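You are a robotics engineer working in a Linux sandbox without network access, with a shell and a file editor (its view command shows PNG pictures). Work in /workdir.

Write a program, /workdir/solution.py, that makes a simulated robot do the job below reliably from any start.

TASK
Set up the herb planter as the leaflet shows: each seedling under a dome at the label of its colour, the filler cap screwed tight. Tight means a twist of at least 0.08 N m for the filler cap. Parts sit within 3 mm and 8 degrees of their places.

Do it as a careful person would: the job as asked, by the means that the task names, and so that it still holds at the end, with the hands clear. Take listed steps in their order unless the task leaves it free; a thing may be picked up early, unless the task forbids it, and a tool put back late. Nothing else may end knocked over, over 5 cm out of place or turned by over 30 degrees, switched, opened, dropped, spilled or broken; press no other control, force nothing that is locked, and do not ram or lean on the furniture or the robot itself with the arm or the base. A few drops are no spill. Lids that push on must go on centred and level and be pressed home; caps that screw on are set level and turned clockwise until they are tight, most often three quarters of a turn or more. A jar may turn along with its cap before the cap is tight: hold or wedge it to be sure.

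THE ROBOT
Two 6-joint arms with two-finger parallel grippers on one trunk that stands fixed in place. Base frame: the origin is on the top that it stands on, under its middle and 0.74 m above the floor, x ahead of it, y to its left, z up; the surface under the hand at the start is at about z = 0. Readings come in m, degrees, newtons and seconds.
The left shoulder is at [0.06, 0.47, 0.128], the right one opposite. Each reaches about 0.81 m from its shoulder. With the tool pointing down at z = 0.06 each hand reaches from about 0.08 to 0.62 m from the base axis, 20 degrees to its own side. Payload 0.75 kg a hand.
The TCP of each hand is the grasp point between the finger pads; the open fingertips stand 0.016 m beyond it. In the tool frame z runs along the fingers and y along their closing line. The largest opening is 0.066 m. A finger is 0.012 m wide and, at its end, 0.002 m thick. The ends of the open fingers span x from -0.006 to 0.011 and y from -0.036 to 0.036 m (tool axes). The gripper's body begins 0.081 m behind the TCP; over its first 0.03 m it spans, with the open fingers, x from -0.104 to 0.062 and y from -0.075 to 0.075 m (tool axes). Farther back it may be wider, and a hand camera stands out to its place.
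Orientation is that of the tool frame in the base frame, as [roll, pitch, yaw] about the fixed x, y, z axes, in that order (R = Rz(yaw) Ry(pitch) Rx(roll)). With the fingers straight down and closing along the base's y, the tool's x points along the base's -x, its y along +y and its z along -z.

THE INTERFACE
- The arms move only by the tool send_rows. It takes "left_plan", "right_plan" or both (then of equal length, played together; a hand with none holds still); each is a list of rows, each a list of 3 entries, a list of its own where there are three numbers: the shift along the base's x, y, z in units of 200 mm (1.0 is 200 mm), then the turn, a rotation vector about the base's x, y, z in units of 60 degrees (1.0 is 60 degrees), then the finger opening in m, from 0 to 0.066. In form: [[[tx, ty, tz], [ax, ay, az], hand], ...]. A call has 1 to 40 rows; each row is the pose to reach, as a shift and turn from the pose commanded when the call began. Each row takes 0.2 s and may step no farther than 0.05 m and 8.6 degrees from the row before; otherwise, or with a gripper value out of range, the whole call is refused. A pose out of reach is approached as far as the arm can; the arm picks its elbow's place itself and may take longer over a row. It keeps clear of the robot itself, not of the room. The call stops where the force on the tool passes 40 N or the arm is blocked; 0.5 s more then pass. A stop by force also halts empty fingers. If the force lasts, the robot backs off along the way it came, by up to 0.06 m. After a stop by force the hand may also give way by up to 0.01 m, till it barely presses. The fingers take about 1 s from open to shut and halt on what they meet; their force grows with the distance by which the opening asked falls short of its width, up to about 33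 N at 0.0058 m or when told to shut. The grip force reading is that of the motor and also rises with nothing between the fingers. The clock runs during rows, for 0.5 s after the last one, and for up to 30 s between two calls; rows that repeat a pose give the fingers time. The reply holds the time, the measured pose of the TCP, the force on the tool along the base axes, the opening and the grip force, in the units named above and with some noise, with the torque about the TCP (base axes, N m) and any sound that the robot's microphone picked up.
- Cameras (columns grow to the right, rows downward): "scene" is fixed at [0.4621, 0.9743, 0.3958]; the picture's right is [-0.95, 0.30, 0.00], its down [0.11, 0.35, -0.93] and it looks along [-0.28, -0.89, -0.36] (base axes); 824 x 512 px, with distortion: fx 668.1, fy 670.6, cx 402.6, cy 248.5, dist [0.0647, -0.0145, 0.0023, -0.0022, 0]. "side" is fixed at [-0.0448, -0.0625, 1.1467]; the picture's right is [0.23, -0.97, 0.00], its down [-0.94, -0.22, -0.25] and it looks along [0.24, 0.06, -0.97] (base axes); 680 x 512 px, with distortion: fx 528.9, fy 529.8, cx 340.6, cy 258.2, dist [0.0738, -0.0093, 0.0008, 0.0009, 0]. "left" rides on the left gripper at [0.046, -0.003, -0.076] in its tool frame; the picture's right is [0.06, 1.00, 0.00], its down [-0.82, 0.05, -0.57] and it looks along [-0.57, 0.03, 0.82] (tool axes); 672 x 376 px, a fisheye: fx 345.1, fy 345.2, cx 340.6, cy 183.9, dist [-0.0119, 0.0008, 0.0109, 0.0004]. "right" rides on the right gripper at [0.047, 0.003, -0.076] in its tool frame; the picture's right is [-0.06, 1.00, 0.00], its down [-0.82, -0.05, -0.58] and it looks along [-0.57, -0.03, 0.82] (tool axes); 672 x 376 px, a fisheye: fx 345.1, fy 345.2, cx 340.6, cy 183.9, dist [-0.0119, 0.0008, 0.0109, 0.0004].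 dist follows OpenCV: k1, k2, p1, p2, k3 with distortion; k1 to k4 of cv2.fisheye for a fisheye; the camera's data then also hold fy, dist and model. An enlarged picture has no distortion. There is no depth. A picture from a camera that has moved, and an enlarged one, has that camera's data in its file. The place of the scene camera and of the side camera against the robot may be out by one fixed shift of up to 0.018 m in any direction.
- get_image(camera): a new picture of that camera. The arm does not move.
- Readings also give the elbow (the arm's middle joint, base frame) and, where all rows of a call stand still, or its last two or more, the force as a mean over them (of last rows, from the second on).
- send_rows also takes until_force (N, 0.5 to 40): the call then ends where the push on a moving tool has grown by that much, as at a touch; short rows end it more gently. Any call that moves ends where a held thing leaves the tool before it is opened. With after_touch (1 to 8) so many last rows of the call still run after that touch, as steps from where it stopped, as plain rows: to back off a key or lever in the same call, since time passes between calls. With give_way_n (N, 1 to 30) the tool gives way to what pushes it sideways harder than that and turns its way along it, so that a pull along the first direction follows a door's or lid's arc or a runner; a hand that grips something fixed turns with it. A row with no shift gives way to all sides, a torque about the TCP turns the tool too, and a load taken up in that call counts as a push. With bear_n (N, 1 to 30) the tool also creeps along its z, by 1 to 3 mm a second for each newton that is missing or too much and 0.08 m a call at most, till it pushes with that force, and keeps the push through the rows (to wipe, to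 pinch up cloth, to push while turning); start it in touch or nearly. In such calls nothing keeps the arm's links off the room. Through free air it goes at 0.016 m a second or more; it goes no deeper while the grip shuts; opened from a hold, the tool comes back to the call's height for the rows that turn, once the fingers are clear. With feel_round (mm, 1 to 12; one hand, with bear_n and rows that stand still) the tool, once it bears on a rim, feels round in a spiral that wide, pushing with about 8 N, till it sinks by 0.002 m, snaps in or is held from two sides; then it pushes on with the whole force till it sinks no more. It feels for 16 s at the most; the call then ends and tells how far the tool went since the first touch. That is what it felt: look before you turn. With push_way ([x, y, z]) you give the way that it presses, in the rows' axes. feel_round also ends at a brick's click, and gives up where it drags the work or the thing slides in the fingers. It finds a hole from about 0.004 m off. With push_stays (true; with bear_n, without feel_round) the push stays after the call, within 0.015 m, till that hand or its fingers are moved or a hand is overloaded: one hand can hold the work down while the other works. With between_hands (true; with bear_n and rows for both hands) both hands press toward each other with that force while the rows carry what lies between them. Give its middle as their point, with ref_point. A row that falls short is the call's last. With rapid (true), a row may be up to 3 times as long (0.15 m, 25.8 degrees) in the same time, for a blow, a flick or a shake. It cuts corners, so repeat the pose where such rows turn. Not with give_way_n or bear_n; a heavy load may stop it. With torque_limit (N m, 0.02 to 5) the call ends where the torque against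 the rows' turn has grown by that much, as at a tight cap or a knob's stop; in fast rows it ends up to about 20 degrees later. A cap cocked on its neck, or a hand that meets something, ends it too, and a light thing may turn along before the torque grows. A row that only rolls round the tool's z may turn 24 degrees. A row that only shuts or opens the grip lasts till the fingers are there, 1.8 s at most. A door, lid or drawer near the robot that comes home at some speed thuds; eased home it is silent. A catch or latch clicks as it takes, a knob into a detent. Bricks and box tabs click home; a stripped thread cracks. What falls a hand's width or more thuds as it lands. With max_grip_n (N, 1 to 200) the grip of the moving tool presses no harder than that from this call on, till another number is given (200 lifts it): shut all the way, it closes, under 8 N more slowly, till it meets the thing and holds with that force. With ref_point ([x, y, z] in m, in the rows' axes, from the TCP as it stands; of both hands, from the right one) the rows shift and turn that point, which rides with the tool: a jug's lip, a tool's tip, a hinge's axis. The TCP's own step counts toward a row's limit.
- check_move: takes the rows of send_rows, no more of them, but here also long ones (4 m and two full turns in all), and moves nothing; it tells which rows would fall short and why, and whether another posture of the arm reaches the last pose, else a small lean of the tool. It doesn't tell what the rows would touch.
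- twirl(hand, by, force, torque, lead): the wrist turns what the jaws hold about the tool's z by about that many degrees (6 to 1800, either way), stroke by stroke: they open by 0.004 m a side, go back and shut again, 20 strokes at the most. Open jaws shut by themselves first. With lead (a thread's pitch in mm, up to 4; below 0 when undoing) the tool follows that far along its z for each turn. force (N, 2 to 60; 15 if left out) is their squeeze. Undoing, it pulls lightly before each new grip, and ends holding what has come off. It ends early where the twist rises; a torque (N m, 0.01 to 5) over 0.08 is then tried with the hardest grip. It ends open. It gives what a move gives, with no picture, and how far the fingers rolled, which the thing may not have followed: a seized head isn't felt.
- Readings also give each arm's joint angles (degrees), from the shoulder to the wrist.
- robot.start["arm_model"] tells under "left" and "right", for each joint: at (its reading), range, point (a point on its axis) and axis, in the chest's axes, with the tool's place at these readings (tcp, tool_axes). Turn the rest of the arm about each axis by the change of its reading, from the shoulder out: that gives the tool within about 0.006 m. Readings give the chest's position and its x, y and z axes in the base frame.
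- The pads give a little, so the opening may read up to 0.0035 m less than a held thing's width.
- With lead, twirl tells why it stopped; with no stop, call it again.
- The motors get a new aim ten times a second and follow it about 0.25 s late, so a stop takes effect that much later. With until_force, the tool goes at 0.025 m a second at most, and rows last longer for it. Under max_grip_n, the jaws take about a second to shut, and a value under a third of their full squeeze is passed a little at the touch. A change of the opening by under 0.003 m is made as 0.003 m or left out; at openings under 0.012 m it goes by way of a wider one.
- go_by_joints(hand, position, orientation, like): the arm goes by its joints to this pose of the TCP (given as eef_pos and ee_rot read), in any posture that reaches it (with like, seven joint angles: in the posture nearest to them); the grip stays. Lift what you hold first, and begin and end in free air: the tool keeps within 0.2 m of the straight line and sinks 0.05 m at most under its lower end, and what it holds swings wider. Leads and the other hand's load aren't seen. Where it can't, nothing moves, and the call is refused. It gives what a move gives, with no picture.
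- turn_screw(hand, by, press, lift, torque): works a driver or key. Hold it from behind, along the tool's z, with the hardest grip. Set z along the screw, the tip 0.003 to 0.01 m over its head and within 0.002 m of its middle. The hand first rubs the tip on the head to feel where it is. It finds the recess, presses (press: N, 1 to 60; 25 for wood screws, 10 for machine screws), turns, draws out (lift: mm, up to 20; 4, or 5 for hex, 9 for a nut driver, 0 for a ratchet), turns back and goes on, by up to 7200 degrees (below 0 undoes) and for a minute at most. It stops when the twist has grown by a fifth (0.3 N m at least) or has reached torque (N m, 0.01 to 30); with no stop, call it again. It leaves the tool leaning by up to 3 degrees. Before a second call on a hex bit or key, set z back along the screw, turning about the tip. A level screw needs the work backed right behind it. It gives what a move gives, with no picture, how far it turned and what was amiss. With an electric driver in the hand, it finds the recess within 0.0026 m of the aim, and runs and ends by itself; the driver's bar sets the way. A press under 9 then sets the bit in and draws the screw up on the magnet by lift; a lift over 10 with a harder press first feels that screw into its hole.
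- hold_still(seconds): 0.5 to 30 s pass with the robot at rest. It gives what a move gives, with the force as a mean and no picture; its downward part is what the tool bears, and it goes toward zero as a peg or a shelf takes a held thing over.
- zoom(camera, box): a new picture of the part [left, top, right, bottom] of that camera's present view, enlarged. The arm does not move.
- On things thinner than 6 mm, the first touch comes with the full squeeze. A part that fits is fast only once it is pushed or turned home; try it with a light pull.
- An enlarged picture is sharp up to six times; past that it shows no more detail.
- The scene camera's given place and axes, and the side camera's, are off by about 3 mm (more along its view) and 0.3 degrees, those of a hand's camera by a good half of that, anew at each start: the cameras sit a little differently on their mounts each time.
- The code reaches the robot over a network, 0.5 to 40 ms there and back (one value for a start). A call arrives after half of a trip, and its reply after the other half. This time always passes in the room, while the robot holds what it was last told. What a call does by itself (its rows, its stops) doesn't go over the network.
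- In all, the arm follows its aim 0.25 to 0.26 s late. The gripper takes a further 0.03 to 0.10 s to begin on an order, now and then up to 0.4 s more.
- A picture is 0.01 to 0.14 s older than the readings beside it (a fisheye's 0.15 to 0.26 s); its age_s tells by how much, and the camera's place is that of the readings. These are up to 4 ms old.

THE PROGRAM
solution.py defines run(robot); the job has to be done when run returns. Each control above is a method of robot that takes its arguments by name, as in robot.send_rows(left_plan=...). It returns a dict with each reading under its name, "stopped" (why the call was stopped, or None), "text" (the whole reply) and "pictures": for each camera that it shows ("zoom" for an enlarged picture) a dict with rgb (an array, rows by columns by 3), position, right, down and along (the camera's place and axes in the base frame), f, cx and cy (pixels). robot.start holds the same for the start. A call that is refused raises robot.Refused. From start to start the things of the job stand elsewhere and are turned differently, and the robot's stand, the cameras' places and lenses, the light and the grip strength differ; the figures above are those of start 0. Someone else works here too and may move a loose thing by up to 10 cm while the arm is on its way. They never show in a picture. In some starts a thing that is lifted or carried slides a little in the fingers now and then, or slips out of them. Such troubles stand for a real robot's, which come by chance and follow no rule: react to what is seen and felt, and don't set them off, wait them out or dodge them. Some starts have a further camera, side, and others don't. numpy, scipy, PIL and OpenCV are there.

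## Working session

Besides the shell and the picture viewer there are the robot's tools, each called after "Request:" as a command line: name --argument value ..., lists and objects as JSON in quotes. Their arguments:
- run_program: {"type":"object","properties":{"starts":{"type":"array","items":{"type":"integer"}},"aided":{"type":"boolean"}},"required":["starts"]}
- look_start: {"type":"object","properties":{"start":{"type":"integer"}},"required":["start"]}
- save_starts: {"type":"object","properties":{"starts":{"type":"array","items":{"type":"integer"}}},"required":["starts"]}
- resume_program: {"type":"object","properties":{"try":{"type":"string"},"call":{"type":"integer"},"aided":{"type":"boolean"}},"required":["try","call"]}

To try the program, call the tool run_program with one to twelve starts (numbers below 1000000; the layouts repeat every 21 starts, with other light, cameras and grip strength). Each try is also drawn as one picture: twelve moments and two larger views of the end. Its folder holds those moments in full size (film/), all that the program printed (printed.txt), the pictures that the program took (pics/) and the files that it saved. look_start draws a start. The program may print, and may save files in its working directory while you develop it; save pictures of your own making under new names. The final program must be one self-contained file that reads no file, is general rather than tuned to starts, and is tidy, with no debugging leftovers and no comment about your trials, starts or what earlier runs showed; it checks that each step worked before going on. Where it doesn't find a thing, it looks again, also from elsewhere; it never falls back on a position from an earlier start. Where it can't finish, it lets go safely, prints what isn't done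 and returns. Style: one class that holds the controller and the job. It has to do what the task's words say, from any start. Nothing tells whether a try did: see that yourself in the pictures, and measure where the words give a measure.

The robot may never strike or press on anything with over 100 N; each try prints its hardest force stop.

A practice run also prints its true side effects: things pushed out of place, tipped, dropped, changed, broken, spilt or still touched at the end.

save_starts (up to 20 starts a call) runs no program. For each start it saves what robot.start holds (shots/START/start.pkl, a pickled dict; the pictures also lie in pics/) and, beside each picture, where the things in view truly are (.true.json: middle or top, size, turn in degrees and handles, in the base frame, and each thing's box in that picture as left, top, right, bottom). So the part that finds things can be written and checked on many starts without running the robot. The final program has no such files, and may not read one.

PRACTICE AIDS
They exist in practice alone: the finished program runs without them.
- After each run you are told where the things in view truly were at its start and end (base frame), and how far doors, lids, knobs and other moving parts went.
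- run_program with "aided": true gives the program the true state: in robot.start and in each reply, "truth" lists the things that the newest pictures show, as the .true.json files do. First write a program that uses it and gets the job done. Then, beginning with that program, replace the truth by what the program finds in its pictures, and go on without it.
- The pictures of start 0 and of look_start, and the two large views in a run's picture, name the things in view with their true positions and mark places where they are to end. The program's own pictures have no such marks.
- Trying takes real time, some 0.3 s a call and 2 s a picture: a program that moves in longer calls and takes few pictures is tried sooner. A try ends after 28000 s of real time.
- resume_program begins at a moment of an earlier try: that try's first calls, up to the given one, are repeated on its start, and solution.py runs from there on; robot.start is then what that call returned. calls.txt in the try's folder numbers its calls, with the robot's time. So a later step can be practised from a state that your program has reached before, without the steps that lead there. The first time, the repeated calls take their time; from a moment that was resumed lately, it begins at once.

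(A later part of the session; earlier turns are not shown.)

```bash
cd /workdir && cut -c1-200 runs/008_start0/dev.txt | sed -n 1,190p
```

```text
   1     2     1 travel left miss [-0.07  0.79  0.75  0.23 -0.21 -0.11] lag [-0.22 -0.66  0.60  0.09 -0.31 -0.31]
   2     4     3 travel right miss [ 0.30  0.59  0.28  0.04 -0.58  0.31] lag [ 0.40 -0.86  0.13 -0.06 -0.13  0.51]
   4    14     9 travel left miss [-0.06 -1.76  1.18  1.11 -1.34 -1.33] lag [-0.28 -0.56  0.83  1.26 -1.65 -1.13]
   5    14    11 look left  tcp [ 284.40   33.10  275.20]
   5    14    12     deck    True sh 0.97 len 182 shown 0.79 chi  0.0 d [ 0.02 -0.01  0.00] [-0.06  0.12  0.01] err [ 3.11 -1.49  3.20] tilt 0.0/0 yaw -0.5
   5    14    13     tank    True sh 1.00 len 127 shown 0.59 chi  0.0 d [-0.03  0.44 -0.13] [-0.06  0.04 -0.00] err [ 2.86  1.11  0.00] tilt 0.0/0 yaw -0.6
   6    18    15 travel left miss [-0.04 -1.01  0.29  0.17 -0.88 -0.14] lag [-0.32 -0.41  0.54  0.86 -1.03 -1.05]
   7    18    18 look left  tcp [ 161.18   21.88  262.15]
   7    18    18     deck    True sh 0.85 len  61 shown 0.29 chi  0.5 d [ 2.02 -0.58 -0.82] [ 0.11  0.06 -0.13] err [ 2.51  1.94  3.20] tilt 0.0/0 yaw 0.2
   7    18    18     tank    True sh 1.00 len 161 shown 0.74 chi  1.1 d [ 0.45  0.21 -0.25] [-0.18  0.11  0.03] err [ 1.85  0.47 -0.02] tilt 0.0/0 yaw 0.2
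   7    18    18     sleeve  True sh 0.67 len   9 shown 1.00 chi  0.2 d [-0.02  0.23  0.10] [-0.03 -0.02  0.02] 
   8    25    21 travel left miss [-0.12 -0.34 -1.04 -0.37  1.34  0.63] lag [-0.12 -1.77 -0.00  0.48 -0.15 -0.42]
   9    25    24 look left  tcp [ 364.91  139.99  238.25]
   9    25    25     deck    True sh 0.90 len 187 shown 0.64 chi  3.4 d [-1.74 -2.32 -0.90] [-0.25  0.26 -0.04] err [ 2.81  1.57  3.22] tilt 0.0/0 yaw 0.6
   9    25    25     tank    True sh 1.00 len  67 shown 0.39 chi  0.3 d [-0.27  0.15 -0.03] [-0.06 -0.12 -0.07] err [ 2.94  0.42 -0.02] tilt 0.0/0 yaw 0.5
  10    29    27 travel left miss [ 0.24  0.33 -1.63 -0.47  1.30  0.19] lag [-0.20  0.33 -1.09  0.08  0.55 -0.26]
  11    29    29 look left  tcp [ 267.51   64.10  242.93]
  11    29    29     deck    True sh 0.85 len 185 shown 0.83 chi  1.1 d [-0.62 -1.01 -0.44] [-0.10  0.08  0.02] err [ 1.82  1.77  3.22] tilt 0.0/0 yaw 0.5
  11    29    29     tank    True sh 1.00 len  84 shown 0.36 chi  0.9 d [-0.26  0.23 -0.32] [ 0.10  0.14 -0.07] err [ 2.16  1.00 -0.03] tilt 0.0/0 yaw 0.4
  12    35    33 travel left miss [ 0.30  0.66  0.53 -0.28  0.05  0.42] lag [ 0.42 -0.78  0.38 -0.20 -0.25  0.16]
  13    35    35 look left  tcp [ 310.64  360.79  274.69]
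  13    35    35     deck    True sh 0.87 len 141 shown 0.89 chi  1.0 d [-0.07  1.40  0.41] [ 0.21 -0.04  0.19] err [ 1.26  1.83  3.23] tilt 0.0/0 yaw 0.4
  13    35    35     tank    True sh 1.00 len  14 shown 0.12 chi  0.1 d [ 0.04  0.08  0.00] [-0.03 -0.02  0.11] err [ 1.49  1.22 -0.03] tilt 0.0/0 yaw 0.3
  13    35    36     hood    True sh 0.98 len 138 shown 0.92 chi  0.3 d [ 0.02 -0.14  0.17] [ 0.28  0.01 -0.04] err [ 0.34  1.54 -0.01] tilt 0.0/0 yaw -0.3
  13    35    38     purple  True sh 0.73 len  34 shown 1.00 chi  0.5 d [-0.39 -0.16 -1.62] [-0.14 -0.18 -0.02] err [-0.38  1.90 -0.06] tilt 0.0/0
  14    43    44 travel left miss [ 0.72  0.02  0.42 -0.42 -0.17  0.52] lag [ 0.82 -0.82  0.80 -0.64 -0.32  0.68]
  15    43    46 look left  tcp [ 170.13  300.27  271.14]
  15    43    46     deck    True sh 0.85 len  28 shown 0.17 chi  2.7 d [ 1.15 -1.79 -0.73] [-0.03  0.05  0.02] err [ 1.19  2.34  3.22] tilt 0.0/0 yaw 0.5
  15    43    46     tank    True sh 1.00 len  59 shown 0.41 chi  1.7 d [ 0.58 -0.42 -0.45] [ 0.11  0.09  0.08] err [ 1.76  1.39 -0.02] tilt 0.0/0 yaw 0.4
  15    43    46     hood    True sh 0.92 len  84 shown 0.76 chi  1.0 d [-0.41  0.69 -0.12] [ 0.02  0.01 -0.07] err [ 0.44  2.35  0.01] tilt 0.0/0 yaw -0.2
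  15    43    47     tray    True sh 0.91 len  88 shown 0.82 chi  0.2 d [-0.04  0.23 -0.21] [ 0.04 -0.12 -0.27] 
  15    43    48     green   True sh 0.66 len  23 shown 0.73 chi  0.2 d [ 0.44  0.06  0.89] [-0.01  0.07  0.00] err [ 0.90  1.91 -1.78] tilt 0.0/0
  15    43    48     cup 1   True sh 1.00 len  50 shown 0.55 chi  0.4 d [-0.51 -0.02 -0.70] [-0.11 -0.10 -0.01] err [ 0.26  1.34 -0.01] tilt 0.0/0
  15    43    48     cup 2   True sh 0.95 len  77 shown 0.93 chi  0.4 d [-0.23 -0.23 -0.78] [-0.11 -0.06 -0.01] err [ 0.12  1.27 -0.01] tilt 0.0/0
  16    50    53 travel left miss [-0.03 -0.96 -0.95  0.07 -0.23 -0.07] lag [ 0.67 -0.01 -0.06 -0.58 -0.56  0.61]
  17    50    56 look left  tcp [  30.84  262.43  260.45]
  17    50    56     tank    True sh 0.96 len  60 shown 0.48 chi  1.1 d [ 0.96 -0.52  0.06] [-0.02  0.00  0.09] err [ 1.92  1.26 -0.02] tilt 0.0/0 yaw 0.5
  17    50    56     tray    True sh 0.89 len  57 shown 0.66 chi  0.1 d [-0.10 -0.21  0.02] [ 0.07  0.03  0.00] 
  17    50    57     green   True sh 0.74 len  22 shown 0.73 chi  0.3 d [-0.51 -0.07  0.99] [ 0.02  0.03 -0.00] err [ 0.62  2.05 -1.07] tilt 0.0/0
  17    50    57     cup 1   True sh 0.83 len  60 shown 0.89 chi  1.2 d [ 0.78  0.08 -1.04] [-0.18  0.07 -0.03] err [ 0.36  1.38 -0.02] tilt 0.0/0
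  17    50    57     cup 2   True sh 0.92 len  21 shown 0.33 chi  0.2 d [ 0.03  0.16  0.03] [-0.11 -0.01 -0.00] err [ 0.04  1.46 -0.01] tilt 0.0/0
  17    50    58     cup 3   True sh 1.00 len  86 shown 0.95 chi  0.7 d [-0.33 -0.16 -0.93] [ 0.03 -0.05 -0.01] err [ 0.11  0.75 -0.02] tilt 0.0/0
  19    62    66 travel left miss [-0.70  0.12 -1.16 -0.26  0.29 -0.79] lag [ 0.30  0.47 -0.87 -0.25  0.05  0.33]
  20    62    68 look left  tcp [ 449.58  407.20  262.94]
  20    62    68     deck    True sh 0.87 len  62 shown 0.30 chi  0.2 d [ 0.19  0.08  0.30] [ 0.04 -0.00  0.06] err [ 1.89  2.39  3.21] tilt 0.0/0 yaw 0.6
  21    69    73 travel left miss [-0.23 -0.14  0.35  0.42 -0.36 -0.46] lag [ 0.17 -0.84  0.55  0.20 -0.30  0.06]
  22    69    75 look left  tcp [ 290.99  560.81  270.30]
  22    69    75     hood    True sh 0.97 len  73 shown 0.60 chi  0.9 d [ 0.98 -0.01  0.45] [-0.01 -0.05  0.01] err [ 0.77  2.47  0.05] tilt 0.0/0 yaw -0.1
  22    69    76     purple  True sh 0.70 len  24 shown 1.00 chi  0.3 d [-0.01 -0.57 -0.23] [ 0.03  0.04  0.01] err [-0.62  2.16  0.57] tilt 0.0/0
  22    69    76     tray    True sh 0.84 len  56 shown 0.60 chi  0.2 d [-0.12 -0.22  0.01] [ 0.01 -0.03  0.06] 
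  22    69    76     green   True sh 0.68 len  24 shown 0.74 chi  0.3 d [-0.19 -0.06  0.48] [ 0.08  0.01  0.00] err [ 0.83  1.76 -0.71] tilt 0.0/0
  22    69    76     yellow  True sh 0.78 len  28 shown 0.77 chi  0.6 d [ 0.40 -0.47  1.95] [ 0.12  0.08  0.00] err [ 0.20  1.97 -0.92] tilt 0.0/0
  23    74    81 travel left miss [ 0.30  0.28 -0.56  0.46  0.43  0.56] lag [ 0.14 -0.55 -0.52 -0.12  0.18  0.11]
  25    86    88 travel right miss [ 0.20 -2.00  2.43 -1.34 -0.70  1.07] lag [ 0.60 -0.80  1.48 -1.49 -1.36  1.18]
  26    86    90 look right  tcp [ 280.70    9.30  277.80]
  26    86    90     deck    True sh 0.92 len 180 shown 0.84 chi  0.2 d [ 28.09  11.47   0.35] [ 0.14 -2.02 -2.72] err [ 3.10  2.28  3.19] tilt 0.0/0 yaw 0.6
  26    86    90     tank    True sh 1.00 len 150 shown 0.69 chi  0.4 d [ 0.09 -0.04  0.42] [ 0.08 -0.11 -0.05] err [ 3.64  1.13  0.00] tilt 0.0/0 yaw 0.5
  26    86    90     sleeve  True sh 0.83 len  14 shown 1.00 chi  0.1 d [-0.10  0.01  0.07] [-0.00 -0.05  0.00] 
  27    88    92 travel right miss [-0.07 -1.25  1.20 -0.22 -0.09  0.26] lag [ 0.53 -2.71  1.93 -0.67 -0.82  1.37]
  28    88    94 look right  tcp [ 158.74    8.27  261.74]
  28    88    94     deck    True sh 0.87 len  45 shown 0.20 chi  0.5 d [ 2.36  1.07  0.18] [ 0.15 -0.12 -0.05] err [ 6.08  3.84  3.19] tilt 0.0/0 yaw 0.9
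  28    88    94     tank    True sh 1.00 len 163 shown 0.77 chi  0.2 d [ 0.05  0.12  0.17] [-0.03 -0.05 -0.01] err [ 6.46  1.80  0.01] tilt 0.0/0 yaw 0.8
  28    88    94     sleeve  True sh 0.73 len  11 shown 1.00 chi  0.2 d [-0.16  0.14  0.07] [-0.01 -0.05  0.01] 
  28    88    94     green   True sh 0.74 len  23 shown 0.73 chi  0.2 d [-0.00  0.13  0.37] [-0.00  0.02 -0.01] err [ 3.73  3.11 -0.59] tilt 0.0/0
  29    93    97 travel right miss [-0.22 -0.24  0.82  0.36  0.33 -1.25] lag [ 0.07 -2.27  0.47 -0.30 -0.49  0.12]
  30    93    99 look right  tcp [364.65 -93.07 266.23]
  30    93    99     deck    True sh 0.78 len 200 shown 1.00 chi  2.0 d [ 1.69  0.15 -2.64] [ 0.02 -0.09  0.03] err [ 5.54  3.58  3.16] tilt 0.0/0 yaw 0.9
  30    93    99     tank    True sh 1.00 len 106 shown 0.69 chi  0.9 d [ 0.47 -0.00  0.24] [ 0.06  0.14  0.07] err [ 5.51  1.29  0.02] tilt 0.0/0 yaw 0.7
  31    97   102 travel right miss [-0.18  0.65 -1.61  0.77  1.43 -0.50] lag [ 0.14 -1.62  0.32  0.16  0.06  0.26]
  32    97   104 look right  tcp [270.81 -65.43 242.39]
  32    97   104     deck    True sh 0.84 len 170 shown 0.93 chi  1.1 d [ 0.96 -0.54 -0.84] [ 0.05 -0.04  0.00] err [ 5.39  3.46  3.16] tilt 0.0/0 yaw 0.9
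  32    97   104     tank    True sh 1.00 len  72 shown 0.35 chi  0.3 d [ 0.02 -0.14  0.02] [ 0.05  0.10  0.10] err [ 5.64  1.37  0.03] tilt 0.0/0 yaw 0.8
  33   103   108 travel right miss [-0.32  0.89 -0.54  0.59  0.75 -0.59] lag [-0.43 -0.78  0.79  0.27 -0.01 -0.32]
  34   103   111 look right  tcp [ 311.24 -363.87  267.31]
  34   103   111     cap     True sh 0.96 len  22 shown 1.00 chi  0.1 d [-0.29 -0.42 -0.75] [-0.03  0.06  0.00] err [ 7.37  3.60 -0.01] tilt 0.0/0
  35   108   115 travel right miss [-0.33  0.28  0.19  0.64 -0.56 -0.00] lag [-0.51 -0.79  0.98  0.66 -0.46 -0.33]
  36   108   117 look right  tcp [ 171.96 -305.31  267.72]
  36   108   117     cap     True sh 0.97 len  14 shown 0.67 chi  0.2 d [ 0.66  0.08 -0.62] [-0.06  0.05 -0.01] err [ 7.50  3.64 -0.01] tilt 0.0/0
  36   108   117     stand   True sh 0.90 len  44 shown 1.00 chi  0.1 d [-0.05  0.10 -0.23] [-0.04 -0.08 -0.05] err [ 9.97  2.23 -0.00] tilt 0.0/0 yaw 0.2
  36   108   117     float   True sh 0.95 len  32 shown 1.00 chi  0.2 d [-0.25  0.05 -0.40] [-0.25 -0.01  0.00] err [ 9.65  5.51 -0.50] tilt 0.0/0
  36   108   118     dome 1  True sh 0.96 len  31 shown 0.62 chi  0.0 d [ 0.05  0.05 -0.01] [-0.05  0.06  0.00] err [ 6.77  1.64 -0.50] tilt 0.0/0
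  37   113   120 travel right miss [-0.01 -2.22  1.04  0.17 -0.60 -0.06] lag [-0.52 -0.15  0.34  0.80 -1.07 -0.39]
  38   113   123 look right  tcp [  31.48 -256.77  262.76]
  38   113   123     stand   True sh 0.87 len  36 shown 1.00 chi  0.7 d [ 0.42  0.55 -0.90] [ 0.17 -0.11  0.12] 
  38   113   123     dome 1  True sh 0.91 len  15 shown 0.37 chi  0.2 d [ 0.15  0.47  0.10] [ 0.06  0.01 -0.00] err [ 6.57  1.54 -0.50] tilt 0.0/0
  38   113   123     dome 2  True sh 0.90 len  45 shown 0.91 chi  0.4 d [-0.30  0.09 -0.78] [-0.15 -0.15 -0.00] err [ 7.93  0.23 -0.51] tilt 0.0/0
  38   113   124     dome 3  True sh 0.92 len  40 shown 1.00 chi  0.2 d [ 0.54  0.17  0.32] [ 0.05 -0.09 -0.00] err [ 7.27  3.09 -0.49] tilt 0.0/0
  40   124   130 travel right miss [ 0.45 -1.17 -0.32 -0.09  0.68  0.35] lag [-0.33  0.30 -0.43  0.18 -0.04 -0.44]
  41   124   132 look right  tcp [ 457.02 -405.00  255.16]
  41   124   132     float   True sh 0.98 len  43 shown 1.00 chi  1.1 d [-2.37 -0.36 -0.09] [-0.13  0.05  0.01] err [ 7.43  5.15 -0.49] tilt 0.0/0
  42   129   134 travel right miss [ 0.45  0.56  0.19 -0.32 -0.06  0.36] lag [ 0.12 -0.83  0.84 -0.16 -0.18 -0.08]
  43   129   136 look right  tcp [ 290.84 -563.28  269.21]
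  43   129   136     stand   True sh 0.76 len  17 shown 0.45 chi  0.6 d [ 0.33  0.92  0.27] [ 0.06 -0.02  0.06] 
  44   132   138 travel right miss [-0.18  0.29  0.32 -0.68  0.47  0.07] lag [ 0.19 -0.52  0.07 -0.08  0.01  0.38]
  44   132   138 left offsets [ 0.34 -0.00 -0.58  0.56  0.44 -0.93] base [ 1.95  0.02  0.61] mount [ 1.21 -1.55  0.57]
  44   132   138 right offsets [ 0.09  0.23 -0.15  1.28 -3.46 -0.48] base [-2.07  0.02  1.06] mount [ 0.44 -1.01 -2.32]
  44   132   138   = leaflet table   [ 498.72   40.58    0.00] yaw -88.9 
  44   132   138   = deck    table   [389.24  68.70  -0.05] yaw -90.1 err [ 5.25  3.70  3.15] tilt 0.0/0 yaw 0.9
  44   132   138   = tank    table   [ 223.47   75.63    0.05] yaw -93.2 err [ 5.49  1.63  0.05] tilt 0.0/0 yaw 0.8
  44   132   138   = sleeve  tank    [ 123.97   39.02    0.00] yaw -0.0 
  44   132   138   = hood    table   [ 455.06  377.49    0.04] yaw -90.9 err [ 2.57  3.95  0.05] tilt 0.0/0 yaw 0.1
  44   132   138   = purple  table   [ 328.49  539.33    0.95] yaw 0.0 err [ 0.48  3.34  0.45] tilt 0.0/0
  44   132   138   = tray    table   [312.36 376.89  -0.01] yaw 90.6 
  44   132   138   = green   table   [ 313.01  301.88    3.85] yaw -0.0 err [ 3.02  2.87 -0.65] tilt 0.0/0
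  44   132   138   = cup 1   table   [180.79 312.75  -0.02] yaw 0.0 err [ 2.79  1.75 -0.02] tilt 0.0/0
  44   132   138   = cup 2   table   [219.02 413.05  -0.01] yaw 0.0 err [ 2.02  2.05 -0.01] tilt 0.0/0
  44   132   138   = cup 3   table   [ 73.58 277.64  -0.02] yaw -0.0 err [ 2.58  0.64 -0.02] tilt 0.0/0
  44   132   138   = yellow  table   [ 311.71  453.04    3.59] yaw 0.0 err [ 1.72  3.04 -0.91] tilt 0.0/0
  44   132   138   = cap     table   [ 374.33 -193.17   -0.01] yaw 0.0 err [ 7.33  3.83 -0.01] tilt 0.0/0
  44   132   138   = stand   table   [ 298.54 -373.67    0.00] yaw 54.3 err [ 9.54  2.33  0.00] tilt 0.0/0 yaw 0.3
  44   132   138   = float   table   [ 532.76 -227.83    0.00] yaw 0.0 err [ 7.76  5.18 -0.50] tilt 0.0/0
  44   132   138   = dome 1  table   [ 177.38 -134.29   -0.01] yaw -0.0 err [ 6.38  1.71 -0.51] tilt 0.0/0
  44   132   138   = post    stand   [ 0.00  0.00  4.00] yaw 0.0 err [ 9.54  2.33  0.00] tilt 0.0/0 yaw 0.3
  44   132   138   = dome 2  table   [  58.65 -319.68   -0.01] yaw 0.0 err [ 7.64  0.33 -0.51] tilt 0.0/0
  44   132   138   = dome 3  table   [ 281.81 -154.86    0.00] yaw -0.0 err [ 6.81  3.14 -0.50] tilt 0.0/0
  44   132   138 STATE survey 44
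  44   132   139 PLAN float right lean 0.0000 cost 0.1 None
  45   140   143 travel right miss [-0.26 -1.26 -0.92  0.41 -0.01 -0.59] lag [-0.07  0.17 -0.85  0.41  0.27 -0.20]
  46   140   145 look right  tcp [ 532.71 -228.53  110.67]
  46   140   145     float   True sh 0.98 len  65 shown 1.00 chi  0.4 d [ 0.23  0.45 -0.34] [-0.07  0.13  0.00] err [ 8.13  5.54 -0.50] tilt 0.0/0
  46   140   145     float   True sh 0.98 len  65 shown 1.00 chi  0.1 d [ 0.03 -0.02 -0.25] [-0.03  0.09  0.00] err [ 8.18  5.56 -0.50] tilt 0.0/0
  47   141   146 steer right free miss [ 2.60  4.02  8.82] rot [-1.12 -1.14  0.13] z 98.0 lag [-0.24 -1.65 -0.21  0.33  0.04 -0.44]
  48   141   148 look right  tcp [ 534.10 -231.44   89.18]
  48   141   148     float   True sh 0.98 len  84 shown 1.00 chi  8.0 d [-0.35 -0.84 -0.15] [ 0.05  0.00 -0.01] err [ 7.98  5.34 -0.50] tilt 0.1/0
  48   141   148     float   True sh 0.98 len  84 shown 1.00 chi  2.2 d [ 0.12 -0.28 -0.01] [ 0.05 -0.06  0.00] err [ 7.96  5.25 -0.51] tilt 0.1/0
  49   142   149 steer right free miss [ 0.20  1.17  3.20] rot [-0.32 -0.20  0.07] z 90.0 lag [-0.04 -1.84 -0.30  0.53  0.20 -0.13]
  50   144   150 steer right touch miss [-0.29 -0.02 -0.21] rot [ 0.08  0.10  0.04] z 86.0 lag [-0.02 -1.79 -0.35  0.51  0.33 -0.06]
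  51   145   151 grip right 0.0000 width 6.7
  52   148   154 steer right free miss [-1.00 -1.06  8.44] rot [-0.12 -0.24  0.03] z 168.4 lag [-0.07  0.46 -1.48  0.51  0.86 -0.10]
  53   154   159 travel right miss [ 0.11  0.07  1.16 -0.49 -0.83  0.30] lag [ 0.07 -1.77  0.26  0.03 -0.03  0.16]
  54   156   160 steer right free miss [ 0.25 -1.78  0.61] rot [ 0.46  0.17 -0.14] z 172.4 lag [ 0.15  0.28 -0.04 -0.07  0.29  0.11]
  55   157   162 steer right free miss [ 0.06 -1.58  0.49] rot [ 0.34  0.27  0.06] z 172.4 lag [ 0.22 -1.91  0.09 -0.44  0.02 -0.01]
  56   158   163 steer right free miss [-0.61 -0.10 -1.83] rot [-0.25  0.47  0.20] z 172.4 lag [ 0.20 -1.60 -0.06 -0.25  0.33  0.28]
  57   159   164 steer right free miss [ 1.00 -0.70 -1.43] rot [ 0.17  0.37 -0.13] z 172.4 lag [ 0.17  0.51 -0.61 -0.18  0.53  0.10]
  58   159   167 look right  tcp [255.58 -46.20 173.86]
  58   159   167     deck    True sh 0.93 len  88 shown 0.29 chi  0.5 d [-0.34  0.17 -0.10] [ 0.16  0.01  0.07] err [ 5.30  3.75  3.16] tilt 0.0/0 yaw 0.9
  58   159   167     tank    True sh 1.00 len  59 shown 0.23 chi  0.2 d [ 0.21  0.02 -0.01] [-0.02  0.07  0.05] err [ 5.57  1.63  0.04] tilt 0.0/0 yaw 0.8
  58   159   167     sleeve  True sh 0.71 len  11 shown 0.56 chi  0.1 d [ 0.17 -0.01 -0.02] [ 0.01  0.03  0.00] 
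  58   159   167     float   True sh 0.99 len  66 shown 0.76 chi  0.4 d [ 0.05 -0.06  0.67] [-0.17 -0.14  0.00] err [ 6.36  1.67  0.18] tilt 0.4/0
  59   162   170 steer right free miss [-1.33  1.63  1.49] rot [ 0.02 -0.02 -0.32] z 132.2 lag [ 0.11  0.62 -0.52 -0.26  0.61 -0.07]
  60   163   171 steer right free miss [-0.91  0.74  0.00] rot [ 0.00 -0.02 -0.03] z 128.2 lag [ 0.34  0.66 -0.59 -0.24  0.61  0.05]
  61   164   172 steer right free miss [ 0.56  0.34  1.81] rot [-0.19 -0.43  0.29] z 128.2 lag [ 0.19  0.43 -1.06  0.01  0.43  0.20]
  62   165   173 steer right free miss [ 0.56  0.22 -1.70] rot [-0.19  0.07  0.09] z 128.2 lag [-0.02 -1.38 -1.09  0.00  0.50  0.13]
  63   166   175 steer right free miss [-0.56 -0.37 -0.80] rot [-0.18  0.07 -0.01] z 128.2 lag [-0.05  0.41 -0.89  0.18  0.43 -0.03]
  64   166   177 look right  tcp [257.37 -46.71 129.01]
  64   166   177     deck    True sh 0.96 len  79 shown 0.22 chi  0.5 d [-0.25  0.15 -0.10] [ 0.19  0.10 -0.01] err [ 5.33  3.77  3.15] tilt 0.0/0 yaw 0.9
  64   166   177     tank    True sh 1.00 len  58 shown 0.23 chi  0.3 d [ 0.15 -0.09  0.21] [-0.03  0.07 -0.01] err [ 5.55  1.61  0.05] tilt 0.0/0 yaw 0.8
  64   166   177     sleeve  True sh 0.85 len  13 shown 0.44 chi  0.2 d [-0.08 -0.08 -0.05] [ 0.03 -0.02 -0.00] 
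  64   166   177     float   True sh 0.96 len  63 shown 0.76 chi  2.6 d [-0.18  0.48  0.22] [ 0.17 -0.03 -0.00] err [ 6.10  1.93  0.28] tilt 0.1/0
  64   166   177 doubt tank float 0.30
  65   168   179 steer right free miss [-0.26 -1.20 -1.66] rot [ 0.27  0.36 -0.05] z 125.2 lag [ 0.05  0.46 -0.35 -0.14  0.47  0.08]
  66   169   180 steer right free miss [-0.87  1.01 -0.87] rot [-0.03 -0.04  0.06] z 122.7 lag [ 0.33  0.58 -0.37 -0.22  0.34  0.32]
  67   170   181 steer right touch miss [ 0.04 -0.36 -0.79] rot [-0.02  0.06 -0.07] z 115.2 lag [ 0.30  0.60 -0.25 -0.12  0.26  0.22]
  67   170   181 lower float 0.0250 0.0258
  68   172   182 steer right touch miss [ 0.02 -0.37 -1.40] rot [-0.06  0.16  0.16] z 93.2 lag [ 0.28  0.71 -0.30 -0.11  0.31  0.19]
  68   172   182 lower float 0.0030 0.0044
  69   173   184 steer right touch miss [-1.20 -1.66 -5.13] rot [-0.16  0.76  0.05] z 89.2 lag [-0.03  1.00 -0.04 -0.07  0.36  0.36]
  69   173   184 lower float -0.0010 0.0041
  71   175   185 grip right 0.0298 width 29.9
  72   177   187 steer right free miss [-0.12  0.86  0.89] rot [-0.07 -0.53  0.07] z 136.1 lag [ 0.19 -1.64 -0.85 -0.14  0.32  0.35]
  73   179   188 grip right 0.0660 width 65.8
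  74   179   190 look right  tcp [257.65 -46.29 135.58]
  74   179   190     float   True sh 1.00 len  20 shown 0.52 chi  0.6 d [ 0.07  0.52  0.82] [ 0.37  0.01  0.00] err [ 5.95  2.64 -2.35] tilt 0.2/0
  74   179   190     deck    True sh 0.93 len 201 shown 0.68 chi  1.2 d [ 0.13  0.36 -0.29] [ 0.24  0.07 -0.01] err [ 5.31  3.85  3.14] tilt 0.0/0 yaw 0.9
  74   179   190     tank    True sh 1.00 len 117 shown 0.56 chi  0.9 d [ 0.28 -0.07  0.24] [-0.03  0.13  0.02] err [ 5.50  1.68  0.06] tilt 0.0/0 yaw 0.8
  74   179   190     sleeve  True sh 0.75 len  22 shown 0.84 chi  0.3 d [ 0.08 -0.15  0.02] [ 0.05  0.02 -0.00] 
  74   179   190     float   True sh 1.00 len  20 shown 0.52 chi  0.4 d [ 0.01  0.31  0.67] [ 0.24 -0.09 -0.00] err [ 5.84  2.77 -2.22] tilt 0.2/0
  74   179   191 DONE float [-1.11  0.16  2.30] [{'name': 'level float', 'centre': [0.25, -0.052, 0.053], 'size': [0.024, 0.024, 0.089], 'yaw': 111.0, 'tilt': 0, 'foot_top_z': [0.008, 0.097]}]
  74   179   191 STATE float 74
  74   179   191 PLAN deck left lean 0.0000 cost 0.1 None
  75   187   195 travel right miss [-0.42  0.80  1.27  0.36 -0.47 -0.44] lag [-0.47 -0.84  1.11  0.17 -0.15 -0.09]
  76   196   199 travel left miss [-0.45  0.04 -0.88  0.69  0.26 -0.56] lag [-0.30  0.37 -1.40  0.56  0.40  0.06]
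  77   196   202 look left  tcp [ 432.86   68.42   75.85]
  77   196   202     deck    True sh 0.95 len 337 shown 0.51 chi  1.5 d [-0.59  0.13 -0.64] [-0.01  0.13 -0.07] err [ 5.44  3.82  3.12] tilt 0.0/0 yaw 0.9
  77   196   202     deck    True sh 0.96 len 337 shown 0.51 chi  0.1 d [-0.05  0.02  0.01] [ 0.01  0.02 -0.04] err [ 5.46  3.82  3.12] tilt 0.0/0 yaw 0.9
  77   196   202     tank    True sh 1.00 len  23 shown 0.09 chi  3.6 d [ 0.00  0.33 -0.40] [-0.15 -0.02 -0.02] err [ 5.57  1.66  0.02] tilt 0.1/0 yaw 0.8
  77   196   202     cap     True sh 1.00 len  22 shown 0.83 chi  0.6 d [-0.11 -0.54  0.25] [ 0.09 -0.05 -0.00] err [ 7.43  3.59  0.02] tilt 0.0/0
  77   196   203     dome 3  True sh 1.00 len  16 shown 0.27 chi  0.2 d [ 0.40  0.27 -0.18] [ 0.02  0.04  0.00] err [ 7.23  3.12 -0.51] tilt 0.0/0
  78   198   204 steer left free miss [ 1.21 -0.21  0.24] rot [-0.05  0.09  0.24] z 46.9 lag [-0.26  0.65 -1.17  0.58  0.72 -0.19]
  79   198   208 look left  tcp [ 432.09   65.48   46.71]
  79   198   208     deck    True sh 0.94 len 301 shown 0.44 chi  0.7 d [ 0.01  0.21 -0.06] [-0.02  0.04 -0.03] err [ 5.29  3.86  3.16] tilt 0.0/0 yaw 0.9
  79   198   208     deck    True sh 0.94 len 301 shown 0.44 chi  0.2 d [-0.01  0.05 -0.01] [-0.03  0.03 -0.02] err [ 5.30  3.86  3.16] tilt 0.0/0 yaw 0.9
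  79   198   208     tank    True sh 1.00 len  23 shown 0.09 chi  1.2 d [ 0.00  0.15 -0.21] [-0.09 -0.01 -0.01] err [ 5.54  1.71 -0.01] tilt 0.1/0 yaw 0.8
  80   199   209 steer left free miss [ 0.40 -0.12 -0.41] rot [-0.05 -0.20 -0.15] z 39.0 lag [ 0.07  0.61 -1.00  0.48  0.41 -0.02]
  81   200   210 steer left touch miss [ 0.19  0.40  0.72] rot [-0.25  0.10  0.03] z 35.0 lag [ 0.02  0.44 -0.82  0.46  0.29 -0.25]
  82   202   211 grip left 0.0000 width 25.5
  83   204   214 steer left free miss [ 2.40 -3.03 18.07] rot [-1.55 -1.72 -0.01] z 79.1 lag [-0.02 -2.28 -1.35  0.43  0.42 -0.22]
  84   210   220 travel left miss [ 0.06 -1.04  1.23  0.10  0.01  0.11] lag [-0.20 -2.13  0.01  0.58  0.08  0.09]
  85   211   222 steer left free miss [-1.86  3.13 -0.25] rot [ 0.11  0.31 -0.25] z 143.3 lag [ 0.07 -2.20  0.17  0.65  0.08 -0.23]
  86   212   223 steer left free miss [-0.76  0.14 -0.47] rot [ 0.32 -0.09 -0.35] z 143.3 lag [-0.14 -2.22  0.09  0.33  0.05 -0.34]
```

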